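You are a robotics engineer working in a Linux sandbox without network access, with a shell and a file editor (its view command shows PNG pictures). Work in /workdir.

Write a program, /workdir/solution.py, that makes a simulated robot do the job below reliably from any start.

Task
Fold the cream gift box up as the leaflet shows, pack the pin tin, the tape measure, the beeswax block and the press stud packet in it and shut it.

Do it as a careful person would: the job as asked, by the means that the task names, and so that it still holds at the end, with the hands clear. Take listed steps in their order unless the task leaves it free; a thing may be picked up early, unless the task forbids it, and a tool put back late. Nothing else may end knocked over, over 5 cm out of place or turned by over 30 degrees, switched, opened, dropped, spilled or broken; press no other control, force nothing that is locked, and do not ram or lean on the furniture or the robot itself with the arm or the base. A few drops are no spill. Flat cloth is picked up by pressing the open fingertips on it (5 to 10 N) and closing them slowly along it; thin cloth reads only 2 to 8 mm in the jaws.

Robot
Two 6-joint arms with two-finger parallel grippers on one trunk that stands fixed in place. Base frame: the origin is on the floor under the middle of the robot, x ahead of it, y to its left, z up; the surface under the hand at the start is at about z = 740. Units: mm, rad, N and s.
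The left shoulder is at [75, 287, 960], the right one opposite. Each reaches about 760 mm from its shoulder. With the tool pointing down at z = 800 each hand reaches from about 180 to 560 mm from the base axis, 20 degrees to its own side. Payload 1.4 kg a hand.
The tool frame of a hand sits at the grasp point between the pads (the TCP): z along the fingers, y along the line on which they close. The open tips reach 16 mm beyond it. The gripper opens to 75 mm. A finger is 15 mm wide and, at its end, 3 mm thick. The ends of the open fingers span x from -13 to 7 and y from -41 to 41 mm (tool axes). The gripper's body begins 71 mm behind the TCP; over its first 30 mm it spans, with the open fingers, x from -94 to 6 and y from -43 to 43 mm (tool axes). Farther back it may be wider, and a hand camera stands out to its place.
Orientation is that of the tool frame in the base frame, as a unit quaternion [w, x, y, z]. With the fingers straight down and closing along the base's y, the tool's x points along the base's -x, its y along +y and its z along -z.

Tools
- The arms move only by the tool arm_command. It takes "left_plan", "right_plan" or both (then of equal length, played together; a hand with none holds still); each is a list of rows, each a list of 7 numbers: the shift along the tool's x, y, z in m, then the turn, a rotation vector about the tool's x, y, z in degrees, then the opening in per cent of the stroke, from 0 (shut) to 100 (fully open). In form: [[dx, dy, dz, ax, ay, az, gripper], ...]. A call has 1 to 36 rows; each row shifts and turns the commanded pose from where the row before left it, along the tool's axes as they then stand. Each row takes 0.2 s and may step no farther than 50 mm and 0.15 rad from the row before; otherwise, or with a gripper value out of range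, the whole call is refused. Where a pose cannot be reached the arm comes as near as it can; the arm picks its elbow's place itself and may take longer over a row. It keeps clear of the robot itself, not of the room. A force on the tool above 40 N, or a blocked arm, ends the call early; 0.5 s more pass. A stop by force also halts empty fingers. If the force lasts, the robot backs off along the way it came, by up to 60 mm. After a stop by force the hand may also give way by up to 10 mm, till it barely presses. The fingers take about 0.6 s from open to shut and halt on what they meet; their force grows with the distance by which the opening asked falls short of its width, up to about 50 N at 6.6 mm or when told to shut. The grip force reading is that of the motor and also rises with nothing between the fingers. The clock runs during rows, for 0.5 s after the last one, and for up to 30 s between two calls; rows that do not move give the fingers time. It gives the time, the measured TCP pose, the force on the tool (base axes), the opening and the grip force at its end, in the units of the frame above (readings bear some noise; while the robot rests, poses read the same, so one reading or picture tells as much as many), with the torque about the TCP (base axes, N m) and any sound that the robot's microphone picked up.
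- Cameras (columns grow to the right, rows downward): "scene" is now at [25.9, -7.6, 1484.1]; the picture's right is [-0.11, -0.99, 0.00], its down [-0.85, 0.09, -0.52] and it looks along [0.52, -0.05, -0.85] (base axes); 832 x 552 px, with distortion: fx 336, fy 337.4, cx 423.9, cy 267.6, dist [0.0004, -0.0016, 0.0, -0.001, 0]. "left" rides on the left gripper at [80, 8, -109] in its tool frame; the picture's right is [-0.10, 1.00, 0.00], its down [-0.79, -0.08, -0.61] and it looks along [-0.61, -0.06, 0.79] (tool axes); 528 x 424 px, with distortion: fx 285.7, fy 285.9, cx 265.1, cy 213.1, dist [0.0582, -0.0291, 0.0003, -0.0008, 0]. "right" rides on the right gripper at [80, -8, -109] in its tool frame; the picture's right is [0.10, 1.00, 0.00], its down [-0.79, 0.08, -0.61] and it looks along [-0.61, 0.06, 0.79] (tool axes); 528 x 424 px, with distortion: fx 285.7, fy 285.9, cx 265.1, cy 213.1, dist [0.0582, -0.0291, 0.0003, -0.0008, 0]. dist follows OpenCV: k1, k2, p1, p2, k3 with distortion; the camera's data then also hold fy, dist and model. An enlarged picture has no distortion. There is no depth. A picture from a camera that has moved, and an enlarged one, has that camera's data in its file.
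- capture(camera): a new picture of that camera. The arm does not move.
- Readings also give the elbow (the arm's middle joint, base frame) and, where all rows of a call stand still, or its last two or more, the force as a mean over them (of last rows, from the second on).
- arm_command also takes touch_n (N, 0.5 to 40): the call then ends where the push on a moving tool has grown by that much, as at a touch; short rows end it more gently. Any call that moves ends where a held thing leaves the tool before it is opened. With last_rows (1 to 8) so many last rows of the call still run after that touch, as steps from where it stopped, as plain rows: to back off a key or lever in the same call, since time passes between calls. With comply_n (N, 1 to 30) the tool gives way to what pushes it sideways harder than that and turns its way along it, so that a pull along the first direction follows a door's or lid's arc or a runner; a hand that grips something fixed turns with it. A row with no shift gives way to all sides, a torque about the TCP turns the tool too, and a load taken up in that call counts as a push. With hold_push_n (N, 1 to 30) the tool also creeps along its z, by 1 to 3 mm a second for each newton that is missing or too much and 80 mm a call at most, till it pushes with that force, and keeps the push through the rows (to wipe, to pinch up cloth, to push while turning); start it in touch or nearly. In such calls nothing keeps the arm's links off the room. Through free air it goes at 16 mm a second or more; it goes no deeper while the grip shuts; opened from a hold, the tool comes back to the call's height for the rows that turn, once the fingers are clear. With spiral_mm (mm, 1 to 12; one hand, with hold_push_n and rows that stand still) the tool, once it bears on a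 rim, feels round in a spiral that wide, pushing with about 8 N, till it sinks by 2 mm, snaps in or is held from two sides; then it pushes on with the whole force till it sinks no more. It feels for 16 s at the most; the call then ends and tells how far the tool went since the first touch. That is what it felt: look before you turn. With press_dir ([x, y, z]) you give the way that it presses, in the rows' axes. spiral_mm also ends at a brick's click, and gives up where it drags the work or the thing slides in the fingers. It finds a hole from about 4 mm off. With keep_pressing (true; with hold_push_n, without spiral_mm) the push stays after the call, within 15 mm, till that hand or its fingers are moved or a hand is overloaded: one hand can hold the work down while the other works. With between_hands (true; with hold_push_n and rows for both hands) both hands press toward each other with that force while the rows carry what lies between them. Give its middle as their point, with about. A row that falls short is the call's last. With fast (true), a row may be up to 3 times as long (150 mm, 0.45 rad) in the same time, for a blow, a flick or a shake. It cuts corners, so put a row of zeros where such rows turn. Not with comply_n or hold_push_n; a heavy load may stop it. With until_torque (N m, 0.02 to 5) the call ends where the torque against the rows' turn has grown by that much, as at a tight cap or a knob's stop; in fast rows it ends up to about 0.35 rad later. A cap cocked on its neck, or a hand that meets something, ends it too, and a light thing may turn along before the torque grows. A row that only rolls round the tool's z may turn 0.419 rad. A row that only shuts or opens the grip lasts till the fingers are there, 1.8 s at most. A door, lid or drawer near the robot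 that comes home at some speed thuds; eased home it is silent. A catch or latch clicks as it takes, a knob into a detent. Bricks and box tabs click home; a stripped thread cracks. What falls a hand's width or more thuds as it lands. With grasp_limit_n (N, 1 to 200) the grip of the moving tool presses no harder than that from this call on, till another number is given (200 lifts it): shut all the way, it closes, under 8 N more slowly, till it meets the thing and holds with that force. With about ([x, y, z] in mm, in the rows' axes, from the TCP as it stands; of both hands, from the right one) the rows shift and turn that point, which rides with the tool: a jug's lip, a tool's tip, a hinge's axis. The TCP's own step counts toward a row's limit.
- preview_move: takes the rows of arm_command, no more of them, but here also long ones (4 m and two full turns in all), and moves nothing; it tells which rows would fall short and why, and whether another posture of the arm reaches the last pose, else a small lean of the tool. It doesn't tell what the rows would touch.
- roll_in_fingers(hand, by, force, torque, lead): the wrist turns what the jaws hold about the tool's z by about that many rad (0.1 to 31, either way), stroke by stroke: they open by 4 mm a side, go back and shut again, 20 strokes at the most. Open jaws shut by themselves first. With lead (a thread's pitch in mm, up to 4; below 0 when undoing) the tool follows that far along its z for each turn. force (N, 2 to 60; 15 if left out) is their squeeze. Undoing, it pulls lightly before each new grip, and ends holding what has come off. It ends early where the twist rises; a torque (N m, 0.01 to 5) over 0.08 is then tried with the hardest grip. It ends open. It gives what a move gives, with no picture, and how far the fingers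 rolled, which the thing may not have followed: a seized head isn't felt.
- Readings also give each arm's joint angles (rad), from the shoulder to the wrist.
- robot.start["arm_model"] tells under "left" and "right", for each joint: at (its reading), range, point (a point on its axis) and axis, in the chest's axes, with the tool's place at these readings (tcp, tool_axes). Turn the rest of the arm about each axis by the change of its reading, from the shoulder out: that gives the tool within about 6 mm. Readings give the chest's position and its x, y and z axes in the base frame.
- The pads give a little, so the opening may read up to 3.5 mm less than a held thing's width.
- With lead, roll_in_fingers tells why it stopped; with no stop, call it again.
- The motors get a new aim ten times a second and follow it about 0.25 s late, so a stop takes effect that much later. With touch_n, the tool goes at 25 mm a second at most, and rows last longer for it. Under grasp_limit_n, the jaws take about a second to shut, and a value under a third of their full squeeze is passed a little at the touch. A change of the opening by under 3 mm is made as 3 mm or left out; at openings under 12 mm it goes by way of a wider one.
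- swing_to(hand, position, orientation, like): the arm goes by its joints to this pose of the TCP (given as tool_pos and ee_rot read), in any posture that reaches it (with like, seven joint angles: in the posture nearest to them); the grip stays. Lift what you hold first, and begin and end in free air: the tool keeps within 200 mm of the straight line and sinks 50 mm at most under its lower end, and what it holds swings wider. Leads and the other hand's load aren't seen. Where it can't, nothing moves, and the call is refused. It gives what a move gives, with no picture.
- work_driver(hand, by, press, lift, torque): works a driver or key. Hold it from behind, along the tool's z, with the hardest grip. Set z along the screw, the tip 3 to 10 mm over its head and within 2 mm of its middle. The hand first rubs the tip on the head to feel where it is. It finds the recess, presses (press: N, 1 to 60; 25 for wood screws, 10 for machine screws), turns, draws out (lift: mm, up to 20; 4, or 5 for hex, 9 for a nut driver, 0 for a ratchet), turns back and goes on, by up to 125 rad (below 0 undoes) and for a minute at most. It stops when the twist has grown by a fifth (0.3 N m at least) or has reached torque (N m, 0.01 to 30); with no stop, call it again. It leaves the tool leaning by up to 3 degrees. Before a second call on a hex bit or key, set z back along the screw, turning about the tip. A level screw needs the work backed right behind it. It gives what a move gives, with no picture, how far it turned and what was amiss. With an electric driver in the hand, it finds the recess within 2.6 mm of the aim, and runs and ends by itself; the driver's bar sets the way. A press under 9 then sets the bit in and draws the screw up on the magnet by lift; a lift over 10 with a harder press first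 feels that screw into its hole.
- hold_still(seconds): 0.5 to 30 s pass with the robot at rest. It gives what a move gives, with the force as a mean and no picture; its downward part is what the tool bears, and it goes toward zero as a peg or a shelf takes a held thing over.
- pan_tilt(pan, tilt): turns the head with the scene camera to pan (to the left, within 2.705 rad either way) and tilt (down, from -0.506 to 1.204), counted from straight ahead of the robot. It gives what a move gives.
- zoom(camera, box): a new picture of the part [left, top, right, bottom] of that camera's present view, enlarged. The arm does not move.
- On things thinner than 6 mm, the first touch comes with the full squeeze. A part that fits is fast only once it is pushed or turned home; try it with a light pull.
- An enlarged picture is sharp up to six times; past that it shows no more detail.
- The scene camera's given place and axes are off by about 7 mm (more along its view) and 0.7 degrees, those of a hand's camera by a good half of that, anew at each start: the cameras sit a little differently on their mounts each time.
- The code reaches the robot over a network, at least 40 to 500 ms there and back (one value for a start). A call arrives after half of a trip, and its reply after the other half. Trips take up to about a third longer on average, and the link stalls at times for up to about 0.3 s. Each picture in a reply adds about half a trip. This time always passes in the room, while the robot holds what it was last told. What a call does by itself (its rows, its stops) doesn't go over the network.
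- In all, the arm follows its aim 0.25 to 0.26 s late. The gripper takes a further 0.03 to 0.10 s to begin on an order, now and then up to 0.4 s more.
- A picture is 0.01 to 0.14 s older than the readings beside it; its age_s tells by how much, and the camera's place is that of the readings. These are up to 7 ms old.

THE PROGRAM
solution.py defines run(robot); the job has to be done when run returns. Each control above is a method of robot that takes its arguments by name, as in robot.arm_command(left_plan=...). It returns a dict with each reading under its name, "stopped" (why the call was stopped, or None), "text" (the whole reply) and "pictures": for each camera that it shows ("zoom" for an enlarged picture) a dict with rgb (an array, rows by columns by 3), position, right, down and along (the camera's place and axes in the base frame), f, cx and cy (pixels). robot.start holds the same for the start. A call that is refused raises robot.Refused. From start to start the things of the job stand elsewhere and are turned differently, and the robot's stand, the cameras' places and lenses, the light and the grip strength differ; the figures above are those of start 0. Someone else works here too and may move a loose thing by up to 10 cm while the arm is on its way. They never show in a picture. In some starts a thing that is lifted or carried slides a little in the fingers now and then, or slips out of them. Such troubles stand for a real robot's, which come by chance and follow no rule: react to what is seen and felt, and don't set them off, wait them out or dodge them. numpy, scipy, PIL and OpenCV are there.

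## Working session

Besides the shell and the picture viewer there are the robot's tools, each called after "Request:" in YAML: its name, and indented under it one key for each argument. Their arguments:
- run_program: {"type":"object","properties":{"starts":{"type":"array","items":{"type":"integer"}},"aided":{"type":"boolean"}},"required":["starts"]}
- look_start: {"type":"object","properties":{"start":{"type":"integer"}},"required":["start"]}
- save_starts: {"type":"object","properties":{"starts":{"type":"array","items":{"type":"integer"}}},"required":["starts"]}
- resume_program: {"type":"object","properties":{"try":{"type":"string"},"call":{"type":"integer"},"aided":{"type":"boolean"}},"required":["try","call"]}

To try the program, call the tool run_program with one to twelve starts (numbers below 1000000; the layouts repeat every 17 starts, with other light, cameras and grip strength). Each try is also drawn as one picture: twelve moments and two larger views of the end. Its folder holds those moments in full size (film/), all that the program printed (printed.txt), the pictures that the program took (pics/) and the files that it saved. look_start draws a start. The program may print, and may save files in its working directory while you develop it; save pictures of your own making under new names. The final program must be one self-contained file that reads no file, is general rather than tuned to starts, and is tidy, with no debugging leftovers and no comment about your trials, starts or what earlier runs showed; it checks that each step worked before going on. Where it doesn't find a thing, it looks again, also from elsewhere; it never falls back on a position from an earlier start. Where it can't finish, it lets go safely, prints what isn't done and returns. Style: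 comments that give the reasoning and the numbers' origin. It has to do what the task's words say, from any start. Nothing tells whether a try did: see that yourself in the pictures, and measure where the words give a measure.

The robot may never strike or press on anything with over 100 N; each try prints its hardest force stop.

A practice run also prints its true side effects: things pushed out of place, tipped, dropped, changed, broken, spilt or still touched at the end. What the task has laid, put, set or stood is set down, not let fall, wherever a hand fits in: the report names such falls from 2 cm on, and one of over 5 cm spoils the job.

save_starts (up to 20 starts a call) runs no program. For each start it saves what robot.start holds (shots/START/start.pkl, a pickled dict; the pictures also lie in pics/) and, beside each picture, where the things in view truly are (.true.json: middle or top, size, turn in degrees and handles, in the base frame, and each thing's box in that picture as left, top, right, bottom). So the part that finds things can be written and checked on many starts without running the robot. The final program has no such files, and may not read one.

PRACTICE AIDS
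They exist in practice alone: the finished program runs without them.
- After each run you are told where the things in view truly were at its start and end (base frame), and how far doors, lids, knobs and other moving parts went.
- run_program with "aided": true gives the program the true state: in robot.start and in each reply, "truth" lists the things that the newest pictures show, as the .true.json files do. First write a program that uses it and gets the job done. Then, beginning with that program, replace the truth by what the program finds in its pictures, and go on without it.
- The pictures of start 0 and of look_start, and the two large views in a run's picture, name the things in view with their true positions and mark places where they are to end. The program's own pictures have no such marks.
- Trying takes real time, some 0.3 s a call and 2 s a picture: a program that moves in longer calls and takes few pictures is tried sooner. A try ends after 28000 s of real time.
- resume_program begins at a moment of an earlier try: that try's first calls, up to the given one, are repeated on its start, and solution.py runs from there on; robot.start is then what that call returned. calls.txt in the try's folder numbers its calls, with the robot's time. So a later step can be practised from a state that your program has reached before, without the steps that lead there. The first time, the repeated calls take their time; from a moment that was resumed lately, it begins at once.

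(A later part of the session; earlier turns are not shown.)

```bash
cd /workdir; cat dev/p2_model.py; cat dev/dbg.py; cat dev/e7.py
```

```text
# ---------------------------------------------------------------- the box

def mirrored(half):
    return half + [(-u, v) for u, v in half[::-1]]


def blank_panels():
    """name: (parent, a point on the crease, the way the panel extends from it, outline), measured on the flat blank.

    u runs across the box, away from the robot; v runs from the lid to the front wall.
    """
    panels = {
        "base": (None, None, None, mirrored([(96, 79.6), (96, -79.6)])),
        "front": ("base", (0, 79.6), (0, 1), mirrored([(96, 134.6), (96, 79.6)])),
        "rim": ("front", (0, 134.6), (0, 1), mirrored([(93, 139.4), (93, 134.6)])),
        "inner": ("rim", (0, 139.4), (0, 1), mirrored([(35.5, 192.5), (37, 194.3), (68.5, 194.3), (70, 192.5),
                                                       (90.5, 192.5), (93, 139.4)])),
        "back": ("base", (0, -79.6), (0, -1), mirrored([(96, -79.6), (96, -134.6)])),
        "lid": ("back", (0, -134.6), (0, -1), mirrored([(92.4, -134.6), (92.4, -286)])),
        "flap": ("lid", (0, -286), (0, -1), mirrored([(88, -286), (76, -333.5)])),
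    }
    ear = [(97.5, 77.3), (97.5, 136.3), (139.5, 136.3), (149.5, 116.5), (149.5, 77.3)]
    wing = [(92.4, -138.5), (102, -140.5), (111, -146), (121, -157), (130, -171), (140, -191), (140, -263),
            (92.4, -281)]
    for name, s in (("far", 1), ("near", -1)):
        panels[name] = ("base", (96 * s, 0), (s, 0), [(u * s, v) for u, v in
                                                     ((96, 77.3), (151, 77.3), (151, -77.3), (96, -77.3))])
        for end, t in (("front", 1), ("back", -1)):
            panels[f"{name} {end} ear"] = (name, (0, 77.3 * t), (0, t), [(u * s, v * t) for u, v in ear])
        panels[name + " wing"] = ("lid", (92.4 * s, 0), (s, 0), [(u * s, v) for u, v in wing])
    return panels


PANELS = blank_panels()
CREASES = [name for name in PANELS if name != "base"]
CARD = 1.6      # thickness, mm


def edge_samples(step=4.0):
    """Points along all panels' edges on the flat blank: place, direction, outward normal, panel's index."""
    out = []
    for index, (_, _, _, outline) in enumerate(PANELS.values()):
        corners = np.c_[np.array(outline, float), np.zeros(len(outline))]
        sense = np.sign(np.cross(corners, np.roll(corners, -1, 0))[:, 2].sum())
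        for a, b in zip(corners, np.roll(corners, -1, 0)):
            length, along = np.linalg.norm(b - a), unit(b - a)
            out += [(a + along * s, along, np.cross(along, Z) * sense, index)
                    for s in np.arange(3.0, length - 2.9, step)]
    return [np.array(column) for column in zip(*out)]


EDGE_POINT, EDGE_ALONG, EDGE_OUT, EDGE_PANEL = edge_samples()


def panel_frames(place, angles):
    """Rotation and shift that carry each panel from the flat blank into the room."""
    frames = {"base": (turn(Z * place[2]), np.array([place[0], place[1], TABLE_Z + CARD / 2]))}
    for name, angle in zip(CREASES, angles):
        parent, point, way, _ = PANELS[name]
        (R, t), point = frames[parent], np.array([*point, 0.0])
        step = turn(np.array([way[1], -way[0], 0.0]) * angle)
        frames[name] = (R @ step, t + R @ (point - step @ point))
    return frames


# ---------------------------------------------------------------- pictures

class View:
    """A picture with its lens, and the place and axes (columns: right, down, along) given for its camera."""

    def __init__(self, picture, camera):
        self.camera, self.rgb = camera, picture["rgb"]
        self.f = np.array([picture["f"], picture.get("fy", picture["f"])])
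        self.centre = np.array([picture["cx"], picture["cy"]])
        self.dist = np.array(picture.get("dist", np.zeros(5)))
        self.p = np.array(picture["position"], float)
        self.R = Rotation.from_matrix(np.c_[picture["right"], picture["down"], picture["along"]]).as_matrix()

    def pixels(self, points):
        """Pixels of points given in the camera's axes."""
        x, y = np.moveaxis(points[..., :2] / np.maximum(points[..., 2:], 1.0), -1, 0)
        k1, k2, p1, p2, _ = self.dist
        r2 = np.minimum(x * x + y * y, 2.0)     # the lens model holds only inside the picture
        g = 1 + k1 * r2 + k2 * r2 * r2
        return self.centre + self.f * np.stack([x * g + 2 * p1 * x * y + p2 * (r2 + 2 * x * x),
                                                y * g + 2 * p2 * x * y + p1 * (r2 + 2 * y * y)], -1)

    def inside(self, px, margin=3):
        size = np.array(self.rgb.shape[1::-1])
        return np.all((px > margin) & (px < size - 1 - margin), -1)


def sample(image, px):
    px = px.astype(np.float32)
    return cv2.remap(image, px[..., 0], px[..., 1], cv2.INTER_LINEAR, borderMode=cv2.BORDER_REPLICATE)


# The estimate's parts: joint offsets and camera mounts (shift, turn), the box's x, y and turn, its creases,
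# and what a single picture's camera pose is off by beyond that.
OFFSET = {"left": slice(0, 6), "right": slice(6, 12)}
MOUNT = {"left": slice(12, 18), "right": slice(18, 24), "scene": slice(24, 30)}
PLACE, FOLDS, JITTER = slice(30, 33), slice(33, 33 + len(CREASES)), slice(33 + len(CREASES), 39 + len(CREASES))
APEX = np.array([[6.3, -39.0, 15.0], [6.3, 39.0, 15.0]])    # the open fingers' ends as the hand camera sees them


class Estimate:
    """An iterated Kalman filter over the robot's errors and the box's state, fed with edges in pictures."""

    def __init__(self, rig):
        self.rig = rig
        self.x, spread = np.zeros(JITTER.stop), np.full(JITTER.stop, 1e-4)
        for side in SIDES:
            spread[OFFSET[side]] = [0.02, 0.03, 0.03, 0.05, 0.04, 0.05]
            spread[MOUNT[side]] = [4, 4, 4, 0.006, 0.006, 0.006]
        spread[MOUNT["scene"]] = [6, 6, 9, 0.011, 0.011, 0.011]
        self.P = np.diag(spread ** 2)

    def forget(self, part, spread, value=None):
        self.P[part, :] = self.P[:, part] = 0
        index = np.arange(len(self.x))[part]
        self.P[index, index] = np.square(spread)
        if value is not None:
            self.x[part] = value

    def camera_pose(self, view, x=None):
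        x = self.x if x is None else x
        p, R, mount = view.p, view.R, x[MOUNT[view.camera]]
        p, R = p + R @ mount[:3], R @ turn(mount[3:])
        if view.camera in SIDES:
            arm = self.rig.arms[view.camera]
            (p0, R0), (p1, R1) = arm.fk(arm.q)[:2], arm.fk(arm.true_q(x[OFFSET[view.camera]]))[:2]
            step = turn(x[JITTER][3:]) @ R1 @ R0.T
            p, R = p1 + x[JITTER][:3] + step @ (p - p0), step @ R
        return p, R

    def edge_points(self, x, chosen, lift):
        frames = panel_frames(x[PLACE], x[FOLDS])
        R, t = (np.array([f[k] for f in frames.values()])[EDGE_PANEL[chosen]] for k in (0, 1))
        return np.einsum("nij,nj->ni", R, EDGE_POINT[chosen] + lift) + t

    def update(self, residual, parts, x, noise, robust=True):
        """Gauss-Newton on the prior and robustly weighted residuals; gives the new state and its covariance."""
        index = np.concatenate([np.arange(len(x))[part] for part in parts])
        information = np.linalg.inv(self.P)
        for _ in range(2):
            e = residual(x)
            J = np.zeros((len(e), len(x)))
            for i in index:
                nudged = x.copy()
                nudged[i] += 1e-4
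                J[:, i] = (residual(nudged) - e) / 1e-4
            step = np.zeros(len(x))
            for _ in range(4):
                w = 1 / (1 + robust * ((e + J @ step) / noise) ** 2) ** 2 / noise ** 2
                H = J.T @ (w[:, None] * J) + information
                step = -np.linalg.solve(H, J.T @ (w * e) + information @ (x - self.x))
            x = x + step
        return x, np.linalg.inv(H)

    def accept(self, x, P):
        self.x, self.P = x, (P + P.T) / 2
        for side, arm in self.rig.arms.items():
            # The arm stays where it is, so its way point moves with the new offsets.
            q = arm.ik(arm.way.p, arm.way.R, arm.aim + arm.offset)
            p, R = arm.fk(q - arm.offset + x[OFFSET[side]])[:2]
            arm.offset, arm.way = x[OFFSET[side]].copy(), arm.way._replace(p=p, R=R)

    def see_fingertips(self, view):
        """The open fingers' ends in a hand's picture tell where its camera sits."""
        arm = self.rig.arms[view.camera]
        p, R = arm.fk(arm.q)[:2]
        points = (p + (APEX - TIP) @ R.T - view.p) @ view.R

        def predict(x):
            mount = x[MOUNT[view.camera]]
            return view.pixels((points - mount[:3]) @ turn(mount[3:]))

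        found = [finger_apex(view.rgb.max(2).astype(np.float32), px) for px in predict(self.x)]
        if any(px is None for px in found):
            return False
        self.accept(*self.update(lambda x: (predict(x) - found).ravel(), [MOUNT[view.camera]], self.x, 1.0, False))
        return True

    def see_outline(self, view, reach=24):
        """Fit the card's outline against the blue table; gives the number of edge points that agree."""
        self.forget(JITTER, [0.8] * 3 + [0.003] * 3, 0.0)
        rgb = cv2.GaussianBlur(view.rgb.astype(np.float32), (0, 0), 0.7)
        light = rgb.sum(2) + 20
        warm, red = (rgb[..., 0] - rgb[..., 2]) / light, rgb[..., 0].copy()
        parts = [MOUNT[view.camera], PLACE, FOLDS]
        if view.camera in SIDES:
            parts += [OFFSET[view.camera], JITTER]
        x = self.x
        for span in [s for s in (48, 24, 12, 6, 4) if s <= reach]:
            chosen, lift, px, normal = self.silhouette(view, x)
            t = np.arange(-span - 3, span + 3.1, 0.5)
            line = px[:, None] + normal[:, None] * t[:, None]
            w, l, r = (sample(image, line) for image in (warm, light, red))
            # Card inside, table outside; a much darker outside is a finger.
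            step = (r[:, 5:-7] - r[:, 7:-5]) * ((w[:, :-12] > 0.02) & (w[:, 12:] < -0.04)
                                                & (l[:, 12:] > 0.3 * l[:, :-12]))
            k, i = step[:, 1:-1].argmax(1) + 1, np.arange(len(px))
            bend = np.minimum(-1e-3, step[i, k - 1] - 2 * step[i, k] + step[i, k + 1])
            target = px + normal * (t[6:-6][k] + 0.25 * (step[i, k - 1] - step[i, k + 1]) / bend)[:, None]
            good = step[i, k] > 8
            if good.sum() < 20:
                return 0
            chosen, lift, target, normal = chosen[good], lift[good], target[good], normal[good]

            def residual(x):
                p, R = self.camera_pose(view, x)
                return ((view.pixels((self.edge_points(x, chosen, lift) - p) @ R) - target) * normal).sum(1)

            x, P = self.update(residual, parts, x, span / 4)
        self.accept(x, P)
        self.fitted = target, residual(x)
        return int((np.abs(residual(x)) < 1.5).sum())

    def silhouette(self, view, x):
        """The edge samples on the box's outline in a picture: indices, lift to the card's face, pixels, normals."""
        p, R = self.camera_pose(view, x)
        frames = panel_frames(x[PLACE], x[FOLDS])
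        every = np.arange(len(EDGE_POINT))
        point = self.edge_points(x, every, 0.0)
        along, out, up = (self.edge_points(x, every, d) - point for d in (EDGE_ALONG, EDGE_OUT, Z))
        across = np.cross(point - p, along)
        across *= (np.sign((across * out).sum(1)) / np.linalg.norm(across, axis=1))[:, None]
        clear = ~hidden(frames, p, point + 2.5 * across, beyond=True)
        lift = np.sign((across * up).sum(1))[:, None] * Z * CARD / 2
        local = (self.edge_points(x, every, lift) - p) @ R
        px = view.pixels(local)
        tangent = view.pixels(local + along @ R) - px
        normal = np.c_[tangent[:, 1], -tangent[:, 0]] / (np.linalg.norm(tangent, axis=1)[:, None] + 1e-9)
        normal *= np.sign(((view.pixels(local + across @ R) - px) * normal).sum(1))[:, None]
        keep = clear & (local[:, 2] > 30) & view.inside(px)
        return every[keep], lift[keep], px[keep], normal[keep]


def hidden(frames, eye, points, beyond=False):
    """Which sight lines meet a panel before their point (with `beyond`: anywhere)."""
    met = np.zeros(len(points), bool)
    for name, (R, t) in frames.items():
        a, d = (eye - t) @ R, (points - eye) @ R
        share = -a[2] / np.where(np.abs(d[:, 2]) < 1e-6, 1e-6, d[:, 2])
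        u, v = (a[:2] + share[:, None] * d[:, :2]).T
        inside, outline = np.zeros(len(points), bool), PANELS[name][3]
        for (u0, v0), (u1, v1) in zip(outline, outline[1:] + outline[:1]):
            if v0 != v1:
                inside ^= ((v0 > v) != (v1 > v)) & (u < u0 + (v - v0) * (u1 - u0) / (v1 - v0))
        met |= inside & (share > 0) & (beyond | (share < 1 - 1.5 / np.linalg.norm(d, axis=1)))
    return met


def finger_apex(bright, guess):
    """The topmost point of the dark finger near a pixel, or None where the background is dark too."""
    x0, y0 = int(guess[0]) - 30, int(guess[1]) - 30
    patch = bright[y0:y0 + 75, x0:x0 + 61]
    dark = (patch < np.percentile(patch[55:], 10) * 1.5 + 12).astype(np.uint8)
    labels = cv2.connectedComponents(dark)[1]
    if not dark[-3:].any():
        return None
    ys, xs = np.nonzero(labels == np.bincount(labels[-3:][dark[-3:] > 0]).argmax())
    top = ys.min()
    ends = xs[ys < top + 4]
    if not 4 <= top <= 60 or np.ptp(ends) > 12 or not 2 <= ends.mean() <= 58:
        return None
    middle = round(ends.mean())
    column = patch[top - 4:top + 6, middle - 1:middle + 2].mean(1)
    high, low = column[0], column[-2:].mean()
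    if high < 1.6 * low:
        return None
    return np.array([x0 + ends.mean(), y0 + top - 4.5 + np.clip((column - low) / (high - low), 0, 1).sum()])


import pickle
LOG=[]
np.set_printoptions(precision=1, suppress=True, linewidth=220)
TN={'back wall':'back','front wall':'front','right side':'near','left side':'far','wall top':'rim','inner wall':'inner','right back ear':'near back ear','right front ear':'near front ear','left back ear':'far back ear','left front ear':'far front ear','right lid wing':'near wing','left lid wing':'far wing','lid':'lid','lid flap':'flap'}
def truth_place(r):
    t=[t for t in r.get('truth',[]) if t['name']=='cream gift box']
    return np.array([*t[0]['centre'][:2],np.radians((t[0]['yaw'])%360-180)]) if t else None
def truth_angles(r): return {TN[t['name'][15:]]:t['now'] for t in r.get('truth',[]) if 'now' in t}
def state(r):
    t=[t for t in r.get('truth',[]) if t['name']=='cream gift box']
    return str([(*x['centre'],x['yaw']%360-180,x['tilt']) for x in t])+str({k:round(v,1) if abs(v)<10 else int(v) for k,v in truth_angles(r).items() if abs(v)>0.15})
class Lab:
    def __init__(s,robot,blob=None):
        if blob:
            import base64
            x,P,A,*sc=pickle.loads(base64.b64decode(blob)); s.robot=robot; s.rig=Rig.__new__(Rig); s.rig.robot=robot; s.rig.reply=robot.start; s.A=s.rig.arms={}
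            for h,d in A.items(): s.A[h]=Arm.__new__(Arm); s.A[h].__dict__.update(d); s.A[h].way=Way(*d['way'])
            s.est=Estimate(s.rig); s.est.x,s.est.P=x,P; s.scene=s.view('scene'); return
        s.robot=robot; s.rig=Rig(robot); s.est=Estimate(s.rig); s.scene=View(robot.start['pictures']['scene'],'scene'); s.A=s.rig.arms
        p=truth_place(robot.start)
        if p is not None: s.est.forget(PLACE,[3,3,.02],p)
    @property
    def R(s): return turn(Z*s.est.x[PLACE][2])
    @property
    def c(s): return np.r_[s.est.x[PLACE][:2],TABLE_Z]
    def at(s,p,R=None,g=None,push=None,pt=None):
        R=None if R is None else s.R@R
        p=s.c+s.R@np.array(p,float)
        if pt is not None: p=p-R@(np.array(pt,float)-TIP)
        return Way(p,R,g,None if push is None else s.R@np.array(push,float))
    def say(s,tag,*hs):
        o=f"{tag} "
        for h in hs:
            a=s.A[h]; p,R=a.pose(); o+=f"{h[0]}:{s.R.T@(p-s.c)} e{s.R.T@(p-a.way.p)} F{np.round(s.R.T@a.force).astype(int)} w{a.width:.0f} "
        print(o,state(s.rig.reply))
    def go(s,tag,settle=False,**kw):
        s.rig.move(**kw); hs=[h for h in SIDES if h in kw]
        if settle: s.rig.settle(*hs)
        if tag: s.say(tag,*hs)
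        for h in SIDES:
            a=s.A[h]; r=s.rig.reply; LOG.append((h,a.command.copy(),a.q.copy(),a.drag.copy(),np.array(r[h+'_contact_force']),np.array(r[h+'_moment']),a.fk(a.q)[1:3]))
    def view(s,cam):
        return View(s.robot.capture(camera=cam)['pictures'][cam],cam)
    def zoom(s,p=(0,0,30),half=170):
        v=s.scene; l=(s.c+s.R@np.array(p,float)-v.p)@v.R; c=v.pixels(l); h=v.f[0]*half/l[2]
        r=s.robot.zoom(camera='scene',box=[int(max(0,c[0]-1.5*h)),int(max(0,c[1]-h)),int(min(831,c[0]+1.5*h)),int(min(551,c[1]+h))])
        print('   zoom',state(r)); return View(r['pictures']['zoom'],'scene')
    def calibrate(s):
        e=s.est; park={'left':Way(np.array([330,380,960.]),DOWN,75),'right':Way(np.array([300,-480,960.]),tool(-30),75)}
        s.rig.move(left=[park['left']],right=[park['right']],speed=40)
        print('scene',e.see_outline(s.zoom((0,-70,0),220),48))
        for h,sg in (('right',-1),('left',1)):
            for k,(dx,dy,z,dyaw,dl) in enumerate(((0,0,130,0,0),(30,40,110,-55,10),(-20,40,110,55,10),(0,60,90,0,25))):
                P=s.c+[dx,dy*sg+30*sg-30,z]; d=P[:2]-[60,sg*300]; az=np.degrees(np.arctan2(d[1],d[0])); r=np.linalg.norm(d)
                s.rig.move(**{h:[Way(P,tool(az+dyaw,np.clip((r-380)/6,0,30)+dl,az))]},speed=40,rest=2); s.rig.settle(h,within=3)
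                v=s.view(h); f=e.see_fingertips(v); n=e.see_outline(v,48)
                print(h,f,n,'%.2f'%np.median(np.abs(e.fitted[1])),e.x[OFFSET[h]]*1000,e.x[MOUNT[h]][:3],e.x[PLACE]*[1,1,57.3])
            s.rig.move(**{h:[park[h]]},speed=40)
    def save(s,name='state.pkl'):
        print('STATE',s.rig.reply['t'])
        pickle.dump((s.est.x,s.est.P,{h:{k:(tuple(v) if k=='way' else v) for k,v in a.__dict__.items()} for h,a in s.A.items()}),open(name,'wb'))
    def tipzoom(s,h,pt=(0,0,16),half=44):
        v=View(s.robot.start['pictures'][h],h) if h in s.robot.start.get('pictures',{}) else None
        sg=1 if h=='left' else -1
        d=np.array(pt,float)-[80,8*sg,-109]; Rc=np.array([[-.1*sg,1,0],[-.79,-.08*sg,-.61],[-.61,-.06*sg,.79]]); l=Rc@d
        c=np.array([265,213])+286*l[:2]/l[2]
        r=s.robot.zoom(camera=h,box=[int(c[0]-half),int(c[1]-half*.8),int(c[0]+half),int(c[1]+half*.8)]); s.rig.reply=r; return View(r['pictures']['zoom'],h)
def run(robot):
    try: work(robot)
    finally: pickle.dump(LOG,open('log.pkl','wb'))
def work(robot):
    L=Lab(robot,BLOB); at=L.at
    RL=tool(-60,40)
    L.go('',left=[at([-20,65,90],RL,0)],right=[at([-130,-150,90],tool(0),0)])
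    L.go('',left=[at([-20,65,14],RL,0)],speed=15)
    L.go('hold',left=[at([-20,65,4],push=[0,0,-15])],speed=3)
    ang=lambda:[truth_angles(L.rig.reply).get(k,-9) for k in ('near','near back ear')]
    g=60; pt=(0,-g/2,16); U=-128; E=-136.3
    def where():
        p,R=L.A['right'].pose(); return L.R.T@(p+R@(np.array(pt)-TIP)-L.c)
    a=lambda v,z,l=7,u=U:at([u,v,z],tool(0,l,90),g,pt=pt)
    def note():
        p=where(); o.append('(%.0f %.1f %.1f|%.1f %.1f)'%(*p,*ang()))
    arm=L.A['right']; w=a(E,0); J=arm.fk(arm.ik(w.p,w.R,arm.q))[2][:3]; c=L.R.T@(J@(J.T@(L.R@Y)/STIFFNESS))/1000; print('compliance',c); k=.5*c[2]/c[1]
    for n in range(3):
        o=[]
        for stroke in range(2):
            L.go('',True,right=[a(E-9,10),a(E-8,5)],speed=8)
            L.go('',right=[a(E-6,-1.2)],speed=2); note()
            L.go('',right=[a(E,-.7),a(E+10,0),a(E+15,5*k)],speed=3); note()
            L.go('',right=[a(E+15,2.5+15*k)],speed=1.2,rest=0); note()
            if stroke==0: L.go('',right=[a(E,3),a(E-8,5)],speed=3,rest=0); note(); o.append('\n')
        for over,z,l in ((15,5,15),(15,8,30),(15,10,45),(22,10,50),(30,12,50)):
            L.go('',right=[a(E+over,z+15*k,l)],speed=1.5,spin=.08,rest=0); note()
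            if where()[2]>.55*ang()[0]+ang()[1]+5: break
        print(*o)
        if ang()[1]>8: break
        L.go('',right=[a(E-20,30)],speed=10)
    else: return
    for v,z in ((-95,7),(-85,4),(-78,4),(-76,8),(-68,10)):
        L.go('under',right=[a(v,z,52)],speed=3)
    L.view('right')
    for q in (30,45,60,75,90,105):
        t=np.radians(q); r=42
        L.go(f'arc{q}',right=[a(-68,r*np.sin(t),50,-96-r*np.cos(t)-12*np.sin(t))],speed=4)
        if q>=60: L.go('',right=[a(-68,r*np.sin(t)-5,50,-96-r*np.cos(t)-45)],speed=5); print('  back',ang())
    L.zoom(); print(state(robot.hold_still(seconds=25)))
```

View /workdir/start0/pics/000_scene.png

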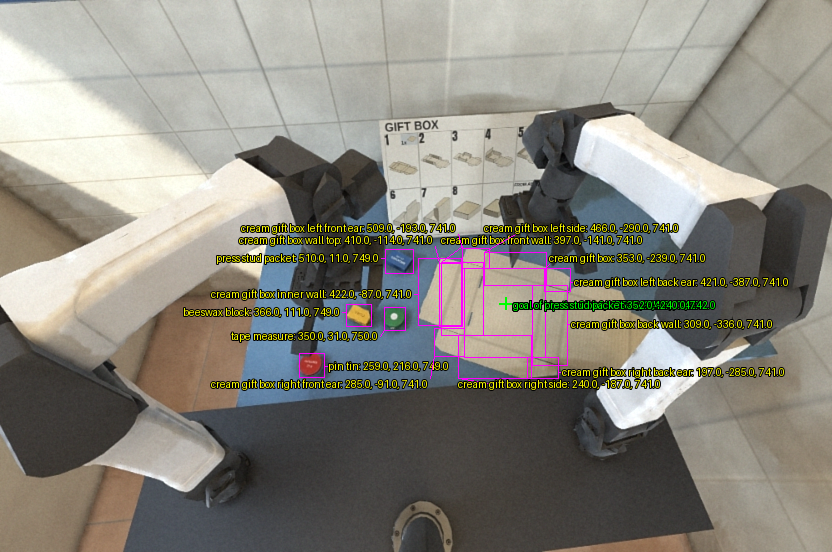

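```bash
cd /workdir; ls runs; ls runs/023_start11 runs/023_start11/film runs/023_start11/pics; cat dev/topview.py; ls shots/0 shots/0/pics; cat shots/0/pics/*scene.true.json | head -c 3000
```

```text
002_start5
003_start5
004_start1
005_start1
006_start7
007_start1
007_start18
008_start7
009_start11
010_start11
011_start11
012_start11
013_start11
014_start11
015_start11
016_start11
017_start11
018_start11
019_start11
020_start11
021_start11
022_start11
023_start11
024_start11
runs/023_start11:
calls.txt
film
film.png
log.pkl
pics
printed.txt
solution.py

runs/023_start11/film:
00_40s.png
01_43s.png
02_54s.png
03_60s.png
04_66s.png
05_72s.png
06_86s.png
07_92s.png
08_97s.png
09_102s.png
10_139s.png
11_139s.png

runs/023_start11/pics:
033_scene.json
033_scene.png
069_right.json
069_right.png
084_zoom.json
084_zoom.png
import numpy as np, cv2, pickle, json
def project(cam,P):
    d=P-np.array(cam['position']); x=d@np.array(cam['right']); y=d@np.array(cam['down']); z=d@np.array(cam['along'])
    x=x/z;y=y/z
    if 'dist' in cam:
        k1,k2,p1,p2,k3=cam['dist']; r2=x*x+y*y; g=1+k1*r2+k2*r2*r2
        x,y=x*g+2*p1*x*y+p2*(r2+2*x*x), y*g+p1*(r2+2*y*y)+2*p2*x*y
    return np.stack([cam['cx']+cam['f']*x,cam['cy']+cam.get('fy',cam['f'])*y],-1)
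if __name__=='__main__':
    ims=[]
    for s in range(17):
        st=pickle.load(open(f'/workdir/shots/{s}/start.pkl','rb')); cam=st['pictures']['scene']
        X,Y=np.meshgrid(np.arange(1100,0,-3.),np.arange(700,-900,-3.),indexing='ij')
        uv=project(cam,np.stack([X,Y,X*0+740],-1)).astype(np.float32)
        im=cv2.remap(cam['rgb'],uv[...,0],uv[...,1],cv2.INTER_LINEAR)
        for x in range(200,1100,200): cv2.line(im,(0,int((1100-x)/3)),(600,int((1100-x)/3)),(255,255,0),1)
        for y in range(-600,700,300): cv2.line(im,(int((700-y)/3),0),(int((700-y)/3),600),(255,255,0),1)
        cv2.putText(im,str(s),(5,25),0,1,(255,0,0),2)
        ims.append(im)
    ims+= [ims[0]*0]*3
    cv2.imwrite('/workdir/m1.png',np.vstack([np.hstack(ims[i*4:i*4+4]) for i in range(5)])[...,::-1])
    cam=json.load(open('/workdir/runs/002_start5/pics/008_zoom.json')); rgb=cv2.imread('/workdir/runs/002_start5/pics/008_zoom.png')
    psi=np.radians(31); U,V=np.meshgrid(np.arange(180,-180,-.4),np.arange(230,-370,-.4),indexing='ij')
    P=np.stack([445+U*np.cos(psi)-V*np.sin(psi),-65+U*np.sin(psi)+V*np.cos(psi),U*0+742],-1)
    uv=project(cam,P).astype(np.float32); im=cv2.remap(rgb,uv[...,0],uv[...,1],cv2.INTER_CUBIC)
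    cv2.imwrite('/workdir/m2.png',im)
shots/0:
pics
start.pkl

shots/0/pics:
000_left.json
000_left.png
000_left.true.json
000_right.json
000_right.png
000_right.true.json
000_scene.json
000_scene.png
000_scene.true.json
{"time_s": 0.0, "things": [{"name": "cream gift box", "centre": [353.0, -239.0, 741.0], "size": [192.0, 159.0, 2.0], "yaw": 156.0, "tilt": 0, "foot_top_z": [740.0, 742.0], "box": [464, 268, 545, 357]}, {"name": "pin tin", "centre": [259.0, 216.0, 749.0], "size": [48.0, 48.0, 19.0], "yaw": -103.0, "tilt": 0, "foot_top_z": [740.0, 759.0], "box": [299, 353, 324, 377]}, {"name": "cream gift box inside", "top": [352.0, -240.0, 742.0], "size": [166.0, 126.0], "yaw": 156.0}, {"name": "tape measure", "centre": [350.0, 31.0, 750.0], "size": [54.0, 50.0, 19.0], "yaw": 169.0, "tilt": 0, "foot_top_z": [740.0, 759.0], "box": [384, 307, 405, 330]}, {"name": "beeswax block", "centre": [366.0, 111.0, 749.0], "size": [55.0, 34.0, 18.0], "yaw": 59.0, "tilt": 0, "foot_top_z": [740.0, 758.0], "box": [346, 304, 371, 326]}, {"name": "press stud packet", "centre": [510.0, 11.0, 749.0], "size": [60.0, 40.0, 18.0], "yaw": 54.0, "tilt": 0, "foot_top_z": [740.0, 758.0], "box": [385, 249, 413, 273]}, {"name": "cream gift box back wall", "centre": [309.0, -336.0, 741.0], "moves": "turns", "axis": [-0.91, 0.41, 0.0], "pivot": [320.0, -311.0, 741.0], "now": -0.0, "shut_open": [90.0, 0.0], "box": [532, 285, 567, 365]}, {"name": "cream gift box front wall", "centre": [397.0, -141.0, 741.0], "moves": "turns", "axis": [0.91, -0.41, 0.0], "pivot": [386.0, -166.0, 741.0], "now": -0.0, "shut_open": [90.0, 0.0], "box": [441, 262, 483, 335]}, {"name": "cream gift box right side", "centre": [240.0, -187.0, 741.0], "moves": "turns", "axis": [0.41, 0.91, 0.0], "pivot": [266.0, -199.0, 741.0], "now":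 -0.0, "shut_open": [90.0, 0.0], "box": [458, 335, 531, 378]}, {"name": "cream gift box left side", "centre": [466.0, -290.0, 741.0], "moves": "turns", "axis": [-0.41, -0.91, 0.0], "pivot": [440.0, -278.0, 741.0], "now": -0.0, "shut_open": [90.0, 0.0], "box": [484, 252, 546, 285]}, {"name": "cream gift box wall top", "centre": [410.0, -114.0, 741.0], "moves": "turns", "axis": [0.91, -0.41, 0.0], "pivot": [409.0, -116.0, 741.0], "now": -0.0, "shut_open": [90.0, 0.0], "box": [439, 263, 462, 326]}, {"name": "cream gift box right back ear", "centre": [197.0, -285.0, 741.0], "handles": [[191.0, -307.0, 741.0]], "moves": "turns", "axis": [-0.91, 0.41, 0.0], "pivot": [208.0, -258.0, 741.0], "now": 0.0, "shut_open": [90.0, 0.0], "box": [527, 357, 558, 378]}, {"name": "cream gift box right front ear", "centre": [285.0, -91.0, 741.0], "handles": [[298.0, -72.0, 741.0]], "moves": "turns", "axis": [0.91, -0.41, 0.0], "pivot": [272.0, -117.0, 741.0], "now": -0.0, "shut_open": [90.0, 0.0], "box": [434, 328, 464, 356]}, {"name": "cream gift box left back ear", "centre": [421.0, -387.0, 741.0], "handles": [[402.0, -403.0, 741.0]], "moves": "turns", "axis": [-0.91, 0.41, 0.0], "pivot": [434.0, -360.0, 741.0], "now": 0.0, "shut_open": [90.0, 0.0], "box": [544, 268, 570, 291]}, {"name": "cream gift box left front ear", "centre": [509.0, -193.0, 741.0], "handles": [[508.0, -167.0, 741.0]], "moves": "turns", "axis"
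```

View /workdir/runs/023_start11/film.png

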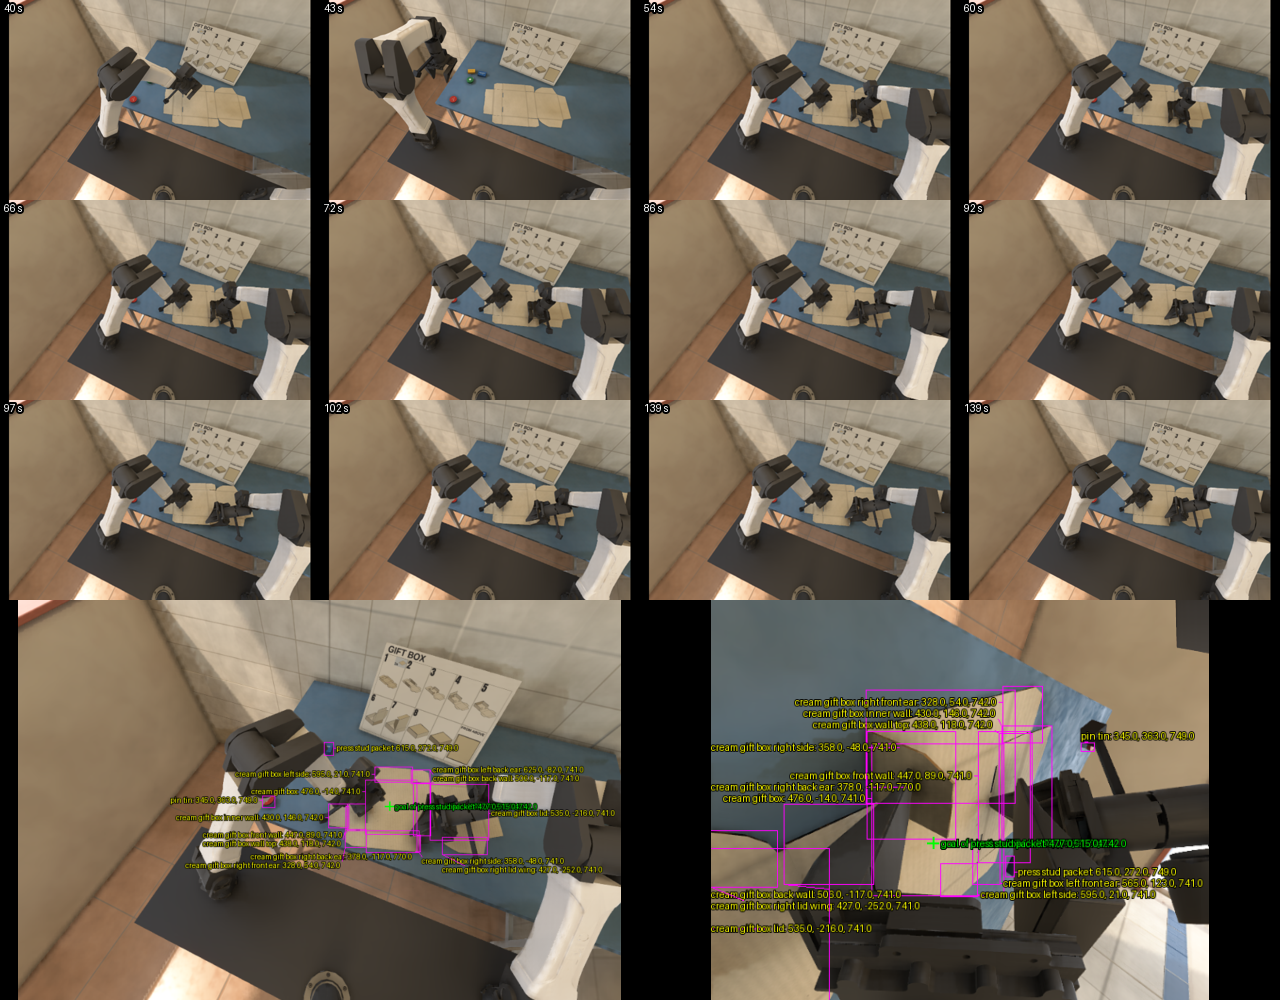

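```bash
cd /workdir; cat runs/023_start11/printed.txt; ls runs/002_start5/pics; python3 - <<'E'
import json
d=json.load(open('/workdir/shots/0/pics/000_scene.true.json'))
for t in d['things']:
    if 'moves' in t: print(t['name'],t.get('handles'),t['shut_open'],t['pivot'])
E
```

```text
hold l:[-25.   72.    1.4] e[-5.   7.  -2.6] F[-6  7 29] w0  [(472.0, -11.0, 741.0, 16.0, 0)]{}
compliance [-0.2  5.   0.6]
(-128 -142.0 -1.0|0.0 -0.0) (-128 -133.5 -0.1|0.0 0.7) (-128 -133.5 3.5|0.0 4.1) (-130 -146.9 4.7|0.0 0.7) 
 (-129 -142.0 0.3|0.0 0.7) (-130 -134.0 -0.1|0.0 1.5) (-130 -134.0 3.2|0.0 4.4) (-130 -133.4 5.1|0.0 6.2) (-131 -133.0 6.8|0.0 8.5) (-127 -128.1 8.0|0.0 15.0) (-127 -120.7 8.3|0.0 19.5) (-130 -109.3 10.3|0.0 27.7)
under r:[-132.7  -77.7   27.7] e[-4.7 -1.1 -3. ] F[-2 -1  3] w60  [(473.0, -12.0, 741.0, 16.0, 0)]{'near back ear': 29}
under r:[-131.   -68.    24.7] e[-3.  -1.5 -2.9] F[ 5 -4 -2] w60  [(473.0, -12.0, 741.0, 16.0, 0)]{'near back ear': 31}
under r:[-129.7  -62.3   24.7] e[-1.7 -2.7 -2.9] F[ 6 -4 -3] w60  [(473.0, -12.0, 741.0, 16.0, 0)]{'near back ear': 35}
under r:[-129.8  -61.5   26.7] e[-1.8 -4.  -4.9] F[ 6 -4 -7] w60  [(473.0, -12.0, 741.0, 16.0, 0)]{'near back ear': 39, 'front': 0.3, 'near': 0.8, 'near front ear': 0.2, 'back': -0.4, 'far front ear': 0.2}
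under r:[-128.9  -58.2   26.4] e[-0.9 -8.7 -7.2] F[ 6 -7 -5] w61  [(474.0, -12.0, 742.0, 16.0, 1)]{'near back ear': 40, 'front': 0.6, 'near': 2.1, 'near front ear': 0.5, 'back': -1.0, 'far front ear': 0.6}
arc30 r:[-131.1  -56.1   36.2] e[ 7.2 -7.4 -7.8] F[ 8 -4 -5] w60  [(474.0, -12.0, 747.0, 16.0, 4)]{'near back ear': 40, 'front': 4.5, 'near': 2.5, 'near front ear': 4.2, 'back': -2.5, 'far front ear': 4.3}
arc45 r:[-130.6  -55.6   43.9] e[ 3.6 -6.9 -8.8] F[ 0 -3 -6] w60  [(474.0, -12.0, 751.0, 16.0, 7)]{'near back ear': 38, 'front': 7.0, 'near': 3.8, 'near front ear': 6.6, 'back': -2.5, 'far front ear': 6.7}
arc60 r:[-129.6  -54.9   50.3] e[-2.3 -6.2 -9.1] F[-6 -1  0] w60  [(474.0, -11.0, 754.0, 16.0, 9)]{'near back ear': 37, 'front': 9.1, 'near': 5.5, 'near front ear': 8.6, 'back': -2.5, 'far front ear': 8.8}
  back [6.7, 41.1]
arc75 r:[-132.9  -56.8   54.6] e[-14.4  -8.1  -8.9] F[-10  -2   1] w61  [(475.0, -12.0, 753.0, 16.0, 8)]{'near back ear': 40, 'front': 8.6, 'near': 11, 'near front ear': 7.9, 'back': -2.9, 'far front ear': 8.2}
  back [5.9, 41.7]
arc90 r:[-109.1  -52.1   61.8] e[-1.1 -3.4 -3.2] F[-9  0  2] w60  [(475.0, -13.0, 741.0, 16.0, 0)]{'front': 0.6, 'near back ear': 98, 'near': 1.1, 'near front ear': 0.9, 'far front ear': 0.9}
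  back [0.9, 99.8]
arc105 r:[-97.5 -51.6  61.2] e[-0.8 -2.9 -2.3] F[-9  0  2] w60  [(476.0, -13.0, 741.0, 16.0, 0)]{'front': 0.6, 'near back ear': 100, 'near': 1.0, 'near front ear': 0.9, 'far front ear': 0.9}
  back [0.9, 102.9]
   zoom [(476.0, -13.0, 741.0, 16.0, 0)]{'near back ear': 102, 'front': 0.6, 'near': 0.9, 'near front ear': 0.9, 'far front ear': 0.9}
[(476.0, -14.0, 741.0, 16.0, 0)]{'near back ear': 101, 'front': 0.6, 'near': 0.9, 'near front ear': 0.9, 'far front ear': 0.9}
000_left.json
000_left.png
000_right.json
000_right.png
000_scene.json
000_scene.png
002_scene.json
002_scene.png
003_zoom.json
003_zoom.png
004_zoom.json
004_zoom.png
005_zoom.json
005_zoom.png
006_zoom.json
006_zoom.png
007_zoom.json
007_zoom.png
008_zoom.json
008_zoom.png
cream gift box back wall None [90.0, 0.0] [320.0, -311.0, 741.0]
cream gift box front wall None [90.0, 0.0] [386.0, -166.0, 741.0]
cream gift box right side None [90.0, 0.0] [266.0, -199.0, 741.0]
cream gift box left side None [90.0, 0.0] [440.0, -278.0, 741.0]
cream gift box wall top None [90.0, 0.0] [409.0, -116.0, 741.0]
cream gift box right back ear [[191.0, -307.0, 741.0]] [90.0, 0.0] [208.0, -258.0, 741.0]
cream gift box right front ear [[298.0, -72.0, 741.0]] [90.0, 0.0] [272.0, -117.0, 741.0]
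cream gift box left back ear [[402.0, -403.0, 741.0]] [90.0, 0.0] [434.0, -360.0, 741.0]
cream gift box left front ear [[508.0, -167.0, 741.0]] [90.0, 0.0] [498.0, -220.0, 741.0]
cream gift box inner wall [[430.0, -69.0, 741.0]] [90.0, 0.0] [411.0, -112.0, 741.0]
```

View /workdir/runs/002_start5/pics/003_zoom.png

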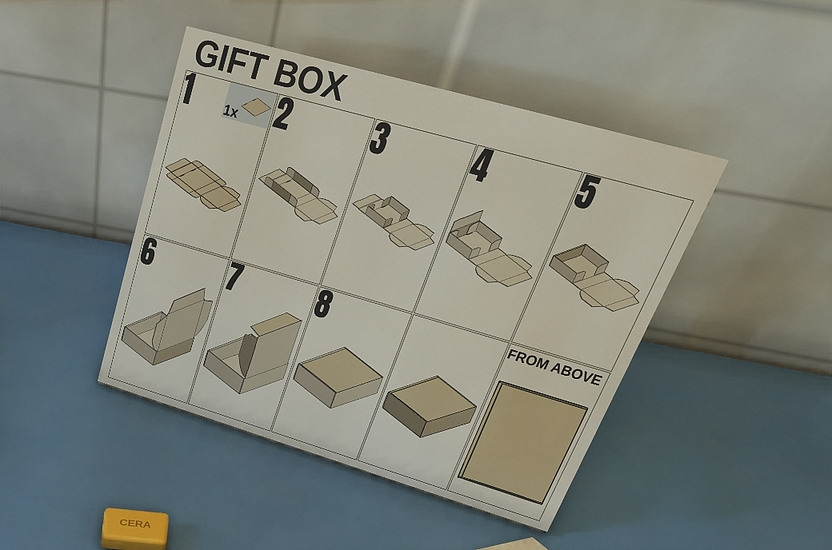

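```bash
cd /workdir; python3 dev/topview.py; grep -l "lid" shots/*/pics/*scene.true.json | head -3; python3 - <<'E'
import json,glob
for s in range(17):
    d=json.load(open(f'/workdir/shots/{s}/pics/000_scene.true.json'))
    o=f'{s:2d} '
    for t in d['things']:
        if t['name'] in('cream gift box','pin tin','tape measure','beeswax block','press stud packet'): o+=f"{t['name'][:4]} {t['centre'][0]:.0f},{t['centre'][1]:.0f},{(t['yaw']%360-180):.0f} | "
        elif 'cream' not in t['name']: o+=str(t)
    print(o)
E
```

```text
shots/1/pics/000_scene.true.json
shots/11/pics/000_scene.true.json
shots/13/pics/000_scene.true.json
 0 crea 353,-239,-24 | pin  259,216,77 | tape 350,31,-11 | bees 366,111,-121 | pres 510,11,-126 | 
 1 crea 390,-72,9 | pin  363,257,50 | tape 277,201,-109 | bees 636,234,-102 | pres 453,190,-47 | 
 2 crea 373,-191,-37 | pin  315,43,-33 | tape 368,205,-40 | bees 280,205,-166 | pres 487,67,24 | 
 3 crea 480,-363,-16 | pin  583,-54,32 | tape 390,-37,38 | bees 491,38,68 | pres 460,127,19 | 
 4 crea 430,-228,-29 | pin  330,142,37 | tape 538,242,-34 | bees 278,-45,99 | pres 559,126,-132 | 
 5 crea 445,-65,31 | pin  432,326,114 | tape 463,213,-43 | bees 606,110,99 | pres 605,329,62 | 
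 6 crea 395,-215,-10 | pin  324,118,1 | tape 354,267,110 | bees 441,165,-159 | pres 475,287,17 | 
 7 crea 467,-157,9 | pin  629,119,-147 | tape 406,159,-52 | bees 521,103,-134 | pres 519,200,-53 | 
 8 crea 407,-252,-14 | pin  579,-42,32 | tape 575,141,-121 | bees 300,233,63 | pres 430,175,10 | 
 9 crea 302,-260,15 | pin  296,147,-144 | tape 318,39,58 | bees 437,-2,-62 | pres 450,81,179 | 
10 crea 388,-258,33 | pin  347,172,81 | tape 507,-4,-180 | bees 315,39,-51 | pres 492,139,-70 | 
11 crea 472,-11,16 | pin  345,363,15 | tape 533,329,148 | bees 611,355,-67 | pres 615,272,97 | 
12 crea 444,-202,3 | pin  348,62,-2 | tape 510,22,-98 | bees 268,118,82 | pres 431,98,113 | 
13 crea 393,-185,-9 | pin  352,210,-170 | tape 271,197,71 | bees 340,76,-3 | pres 488,65,-117 | 
14 crea 483,-303,-12 | pin  528,36,-159 | tape 499,123,76 | bees 403,155,-80 | pres 610,56,-149 | 
15 crea 478,-244,-12 | pin  545,70,-24 | tape 388,189,-59 | bees 343,13,-33 | pres 629,165,-31 | 
16 crea 507,-151,-14 | pin  397,346,-124 | tape 413,259,-88 | bees 515,148,-118 | pres 418,163,125 | 
```

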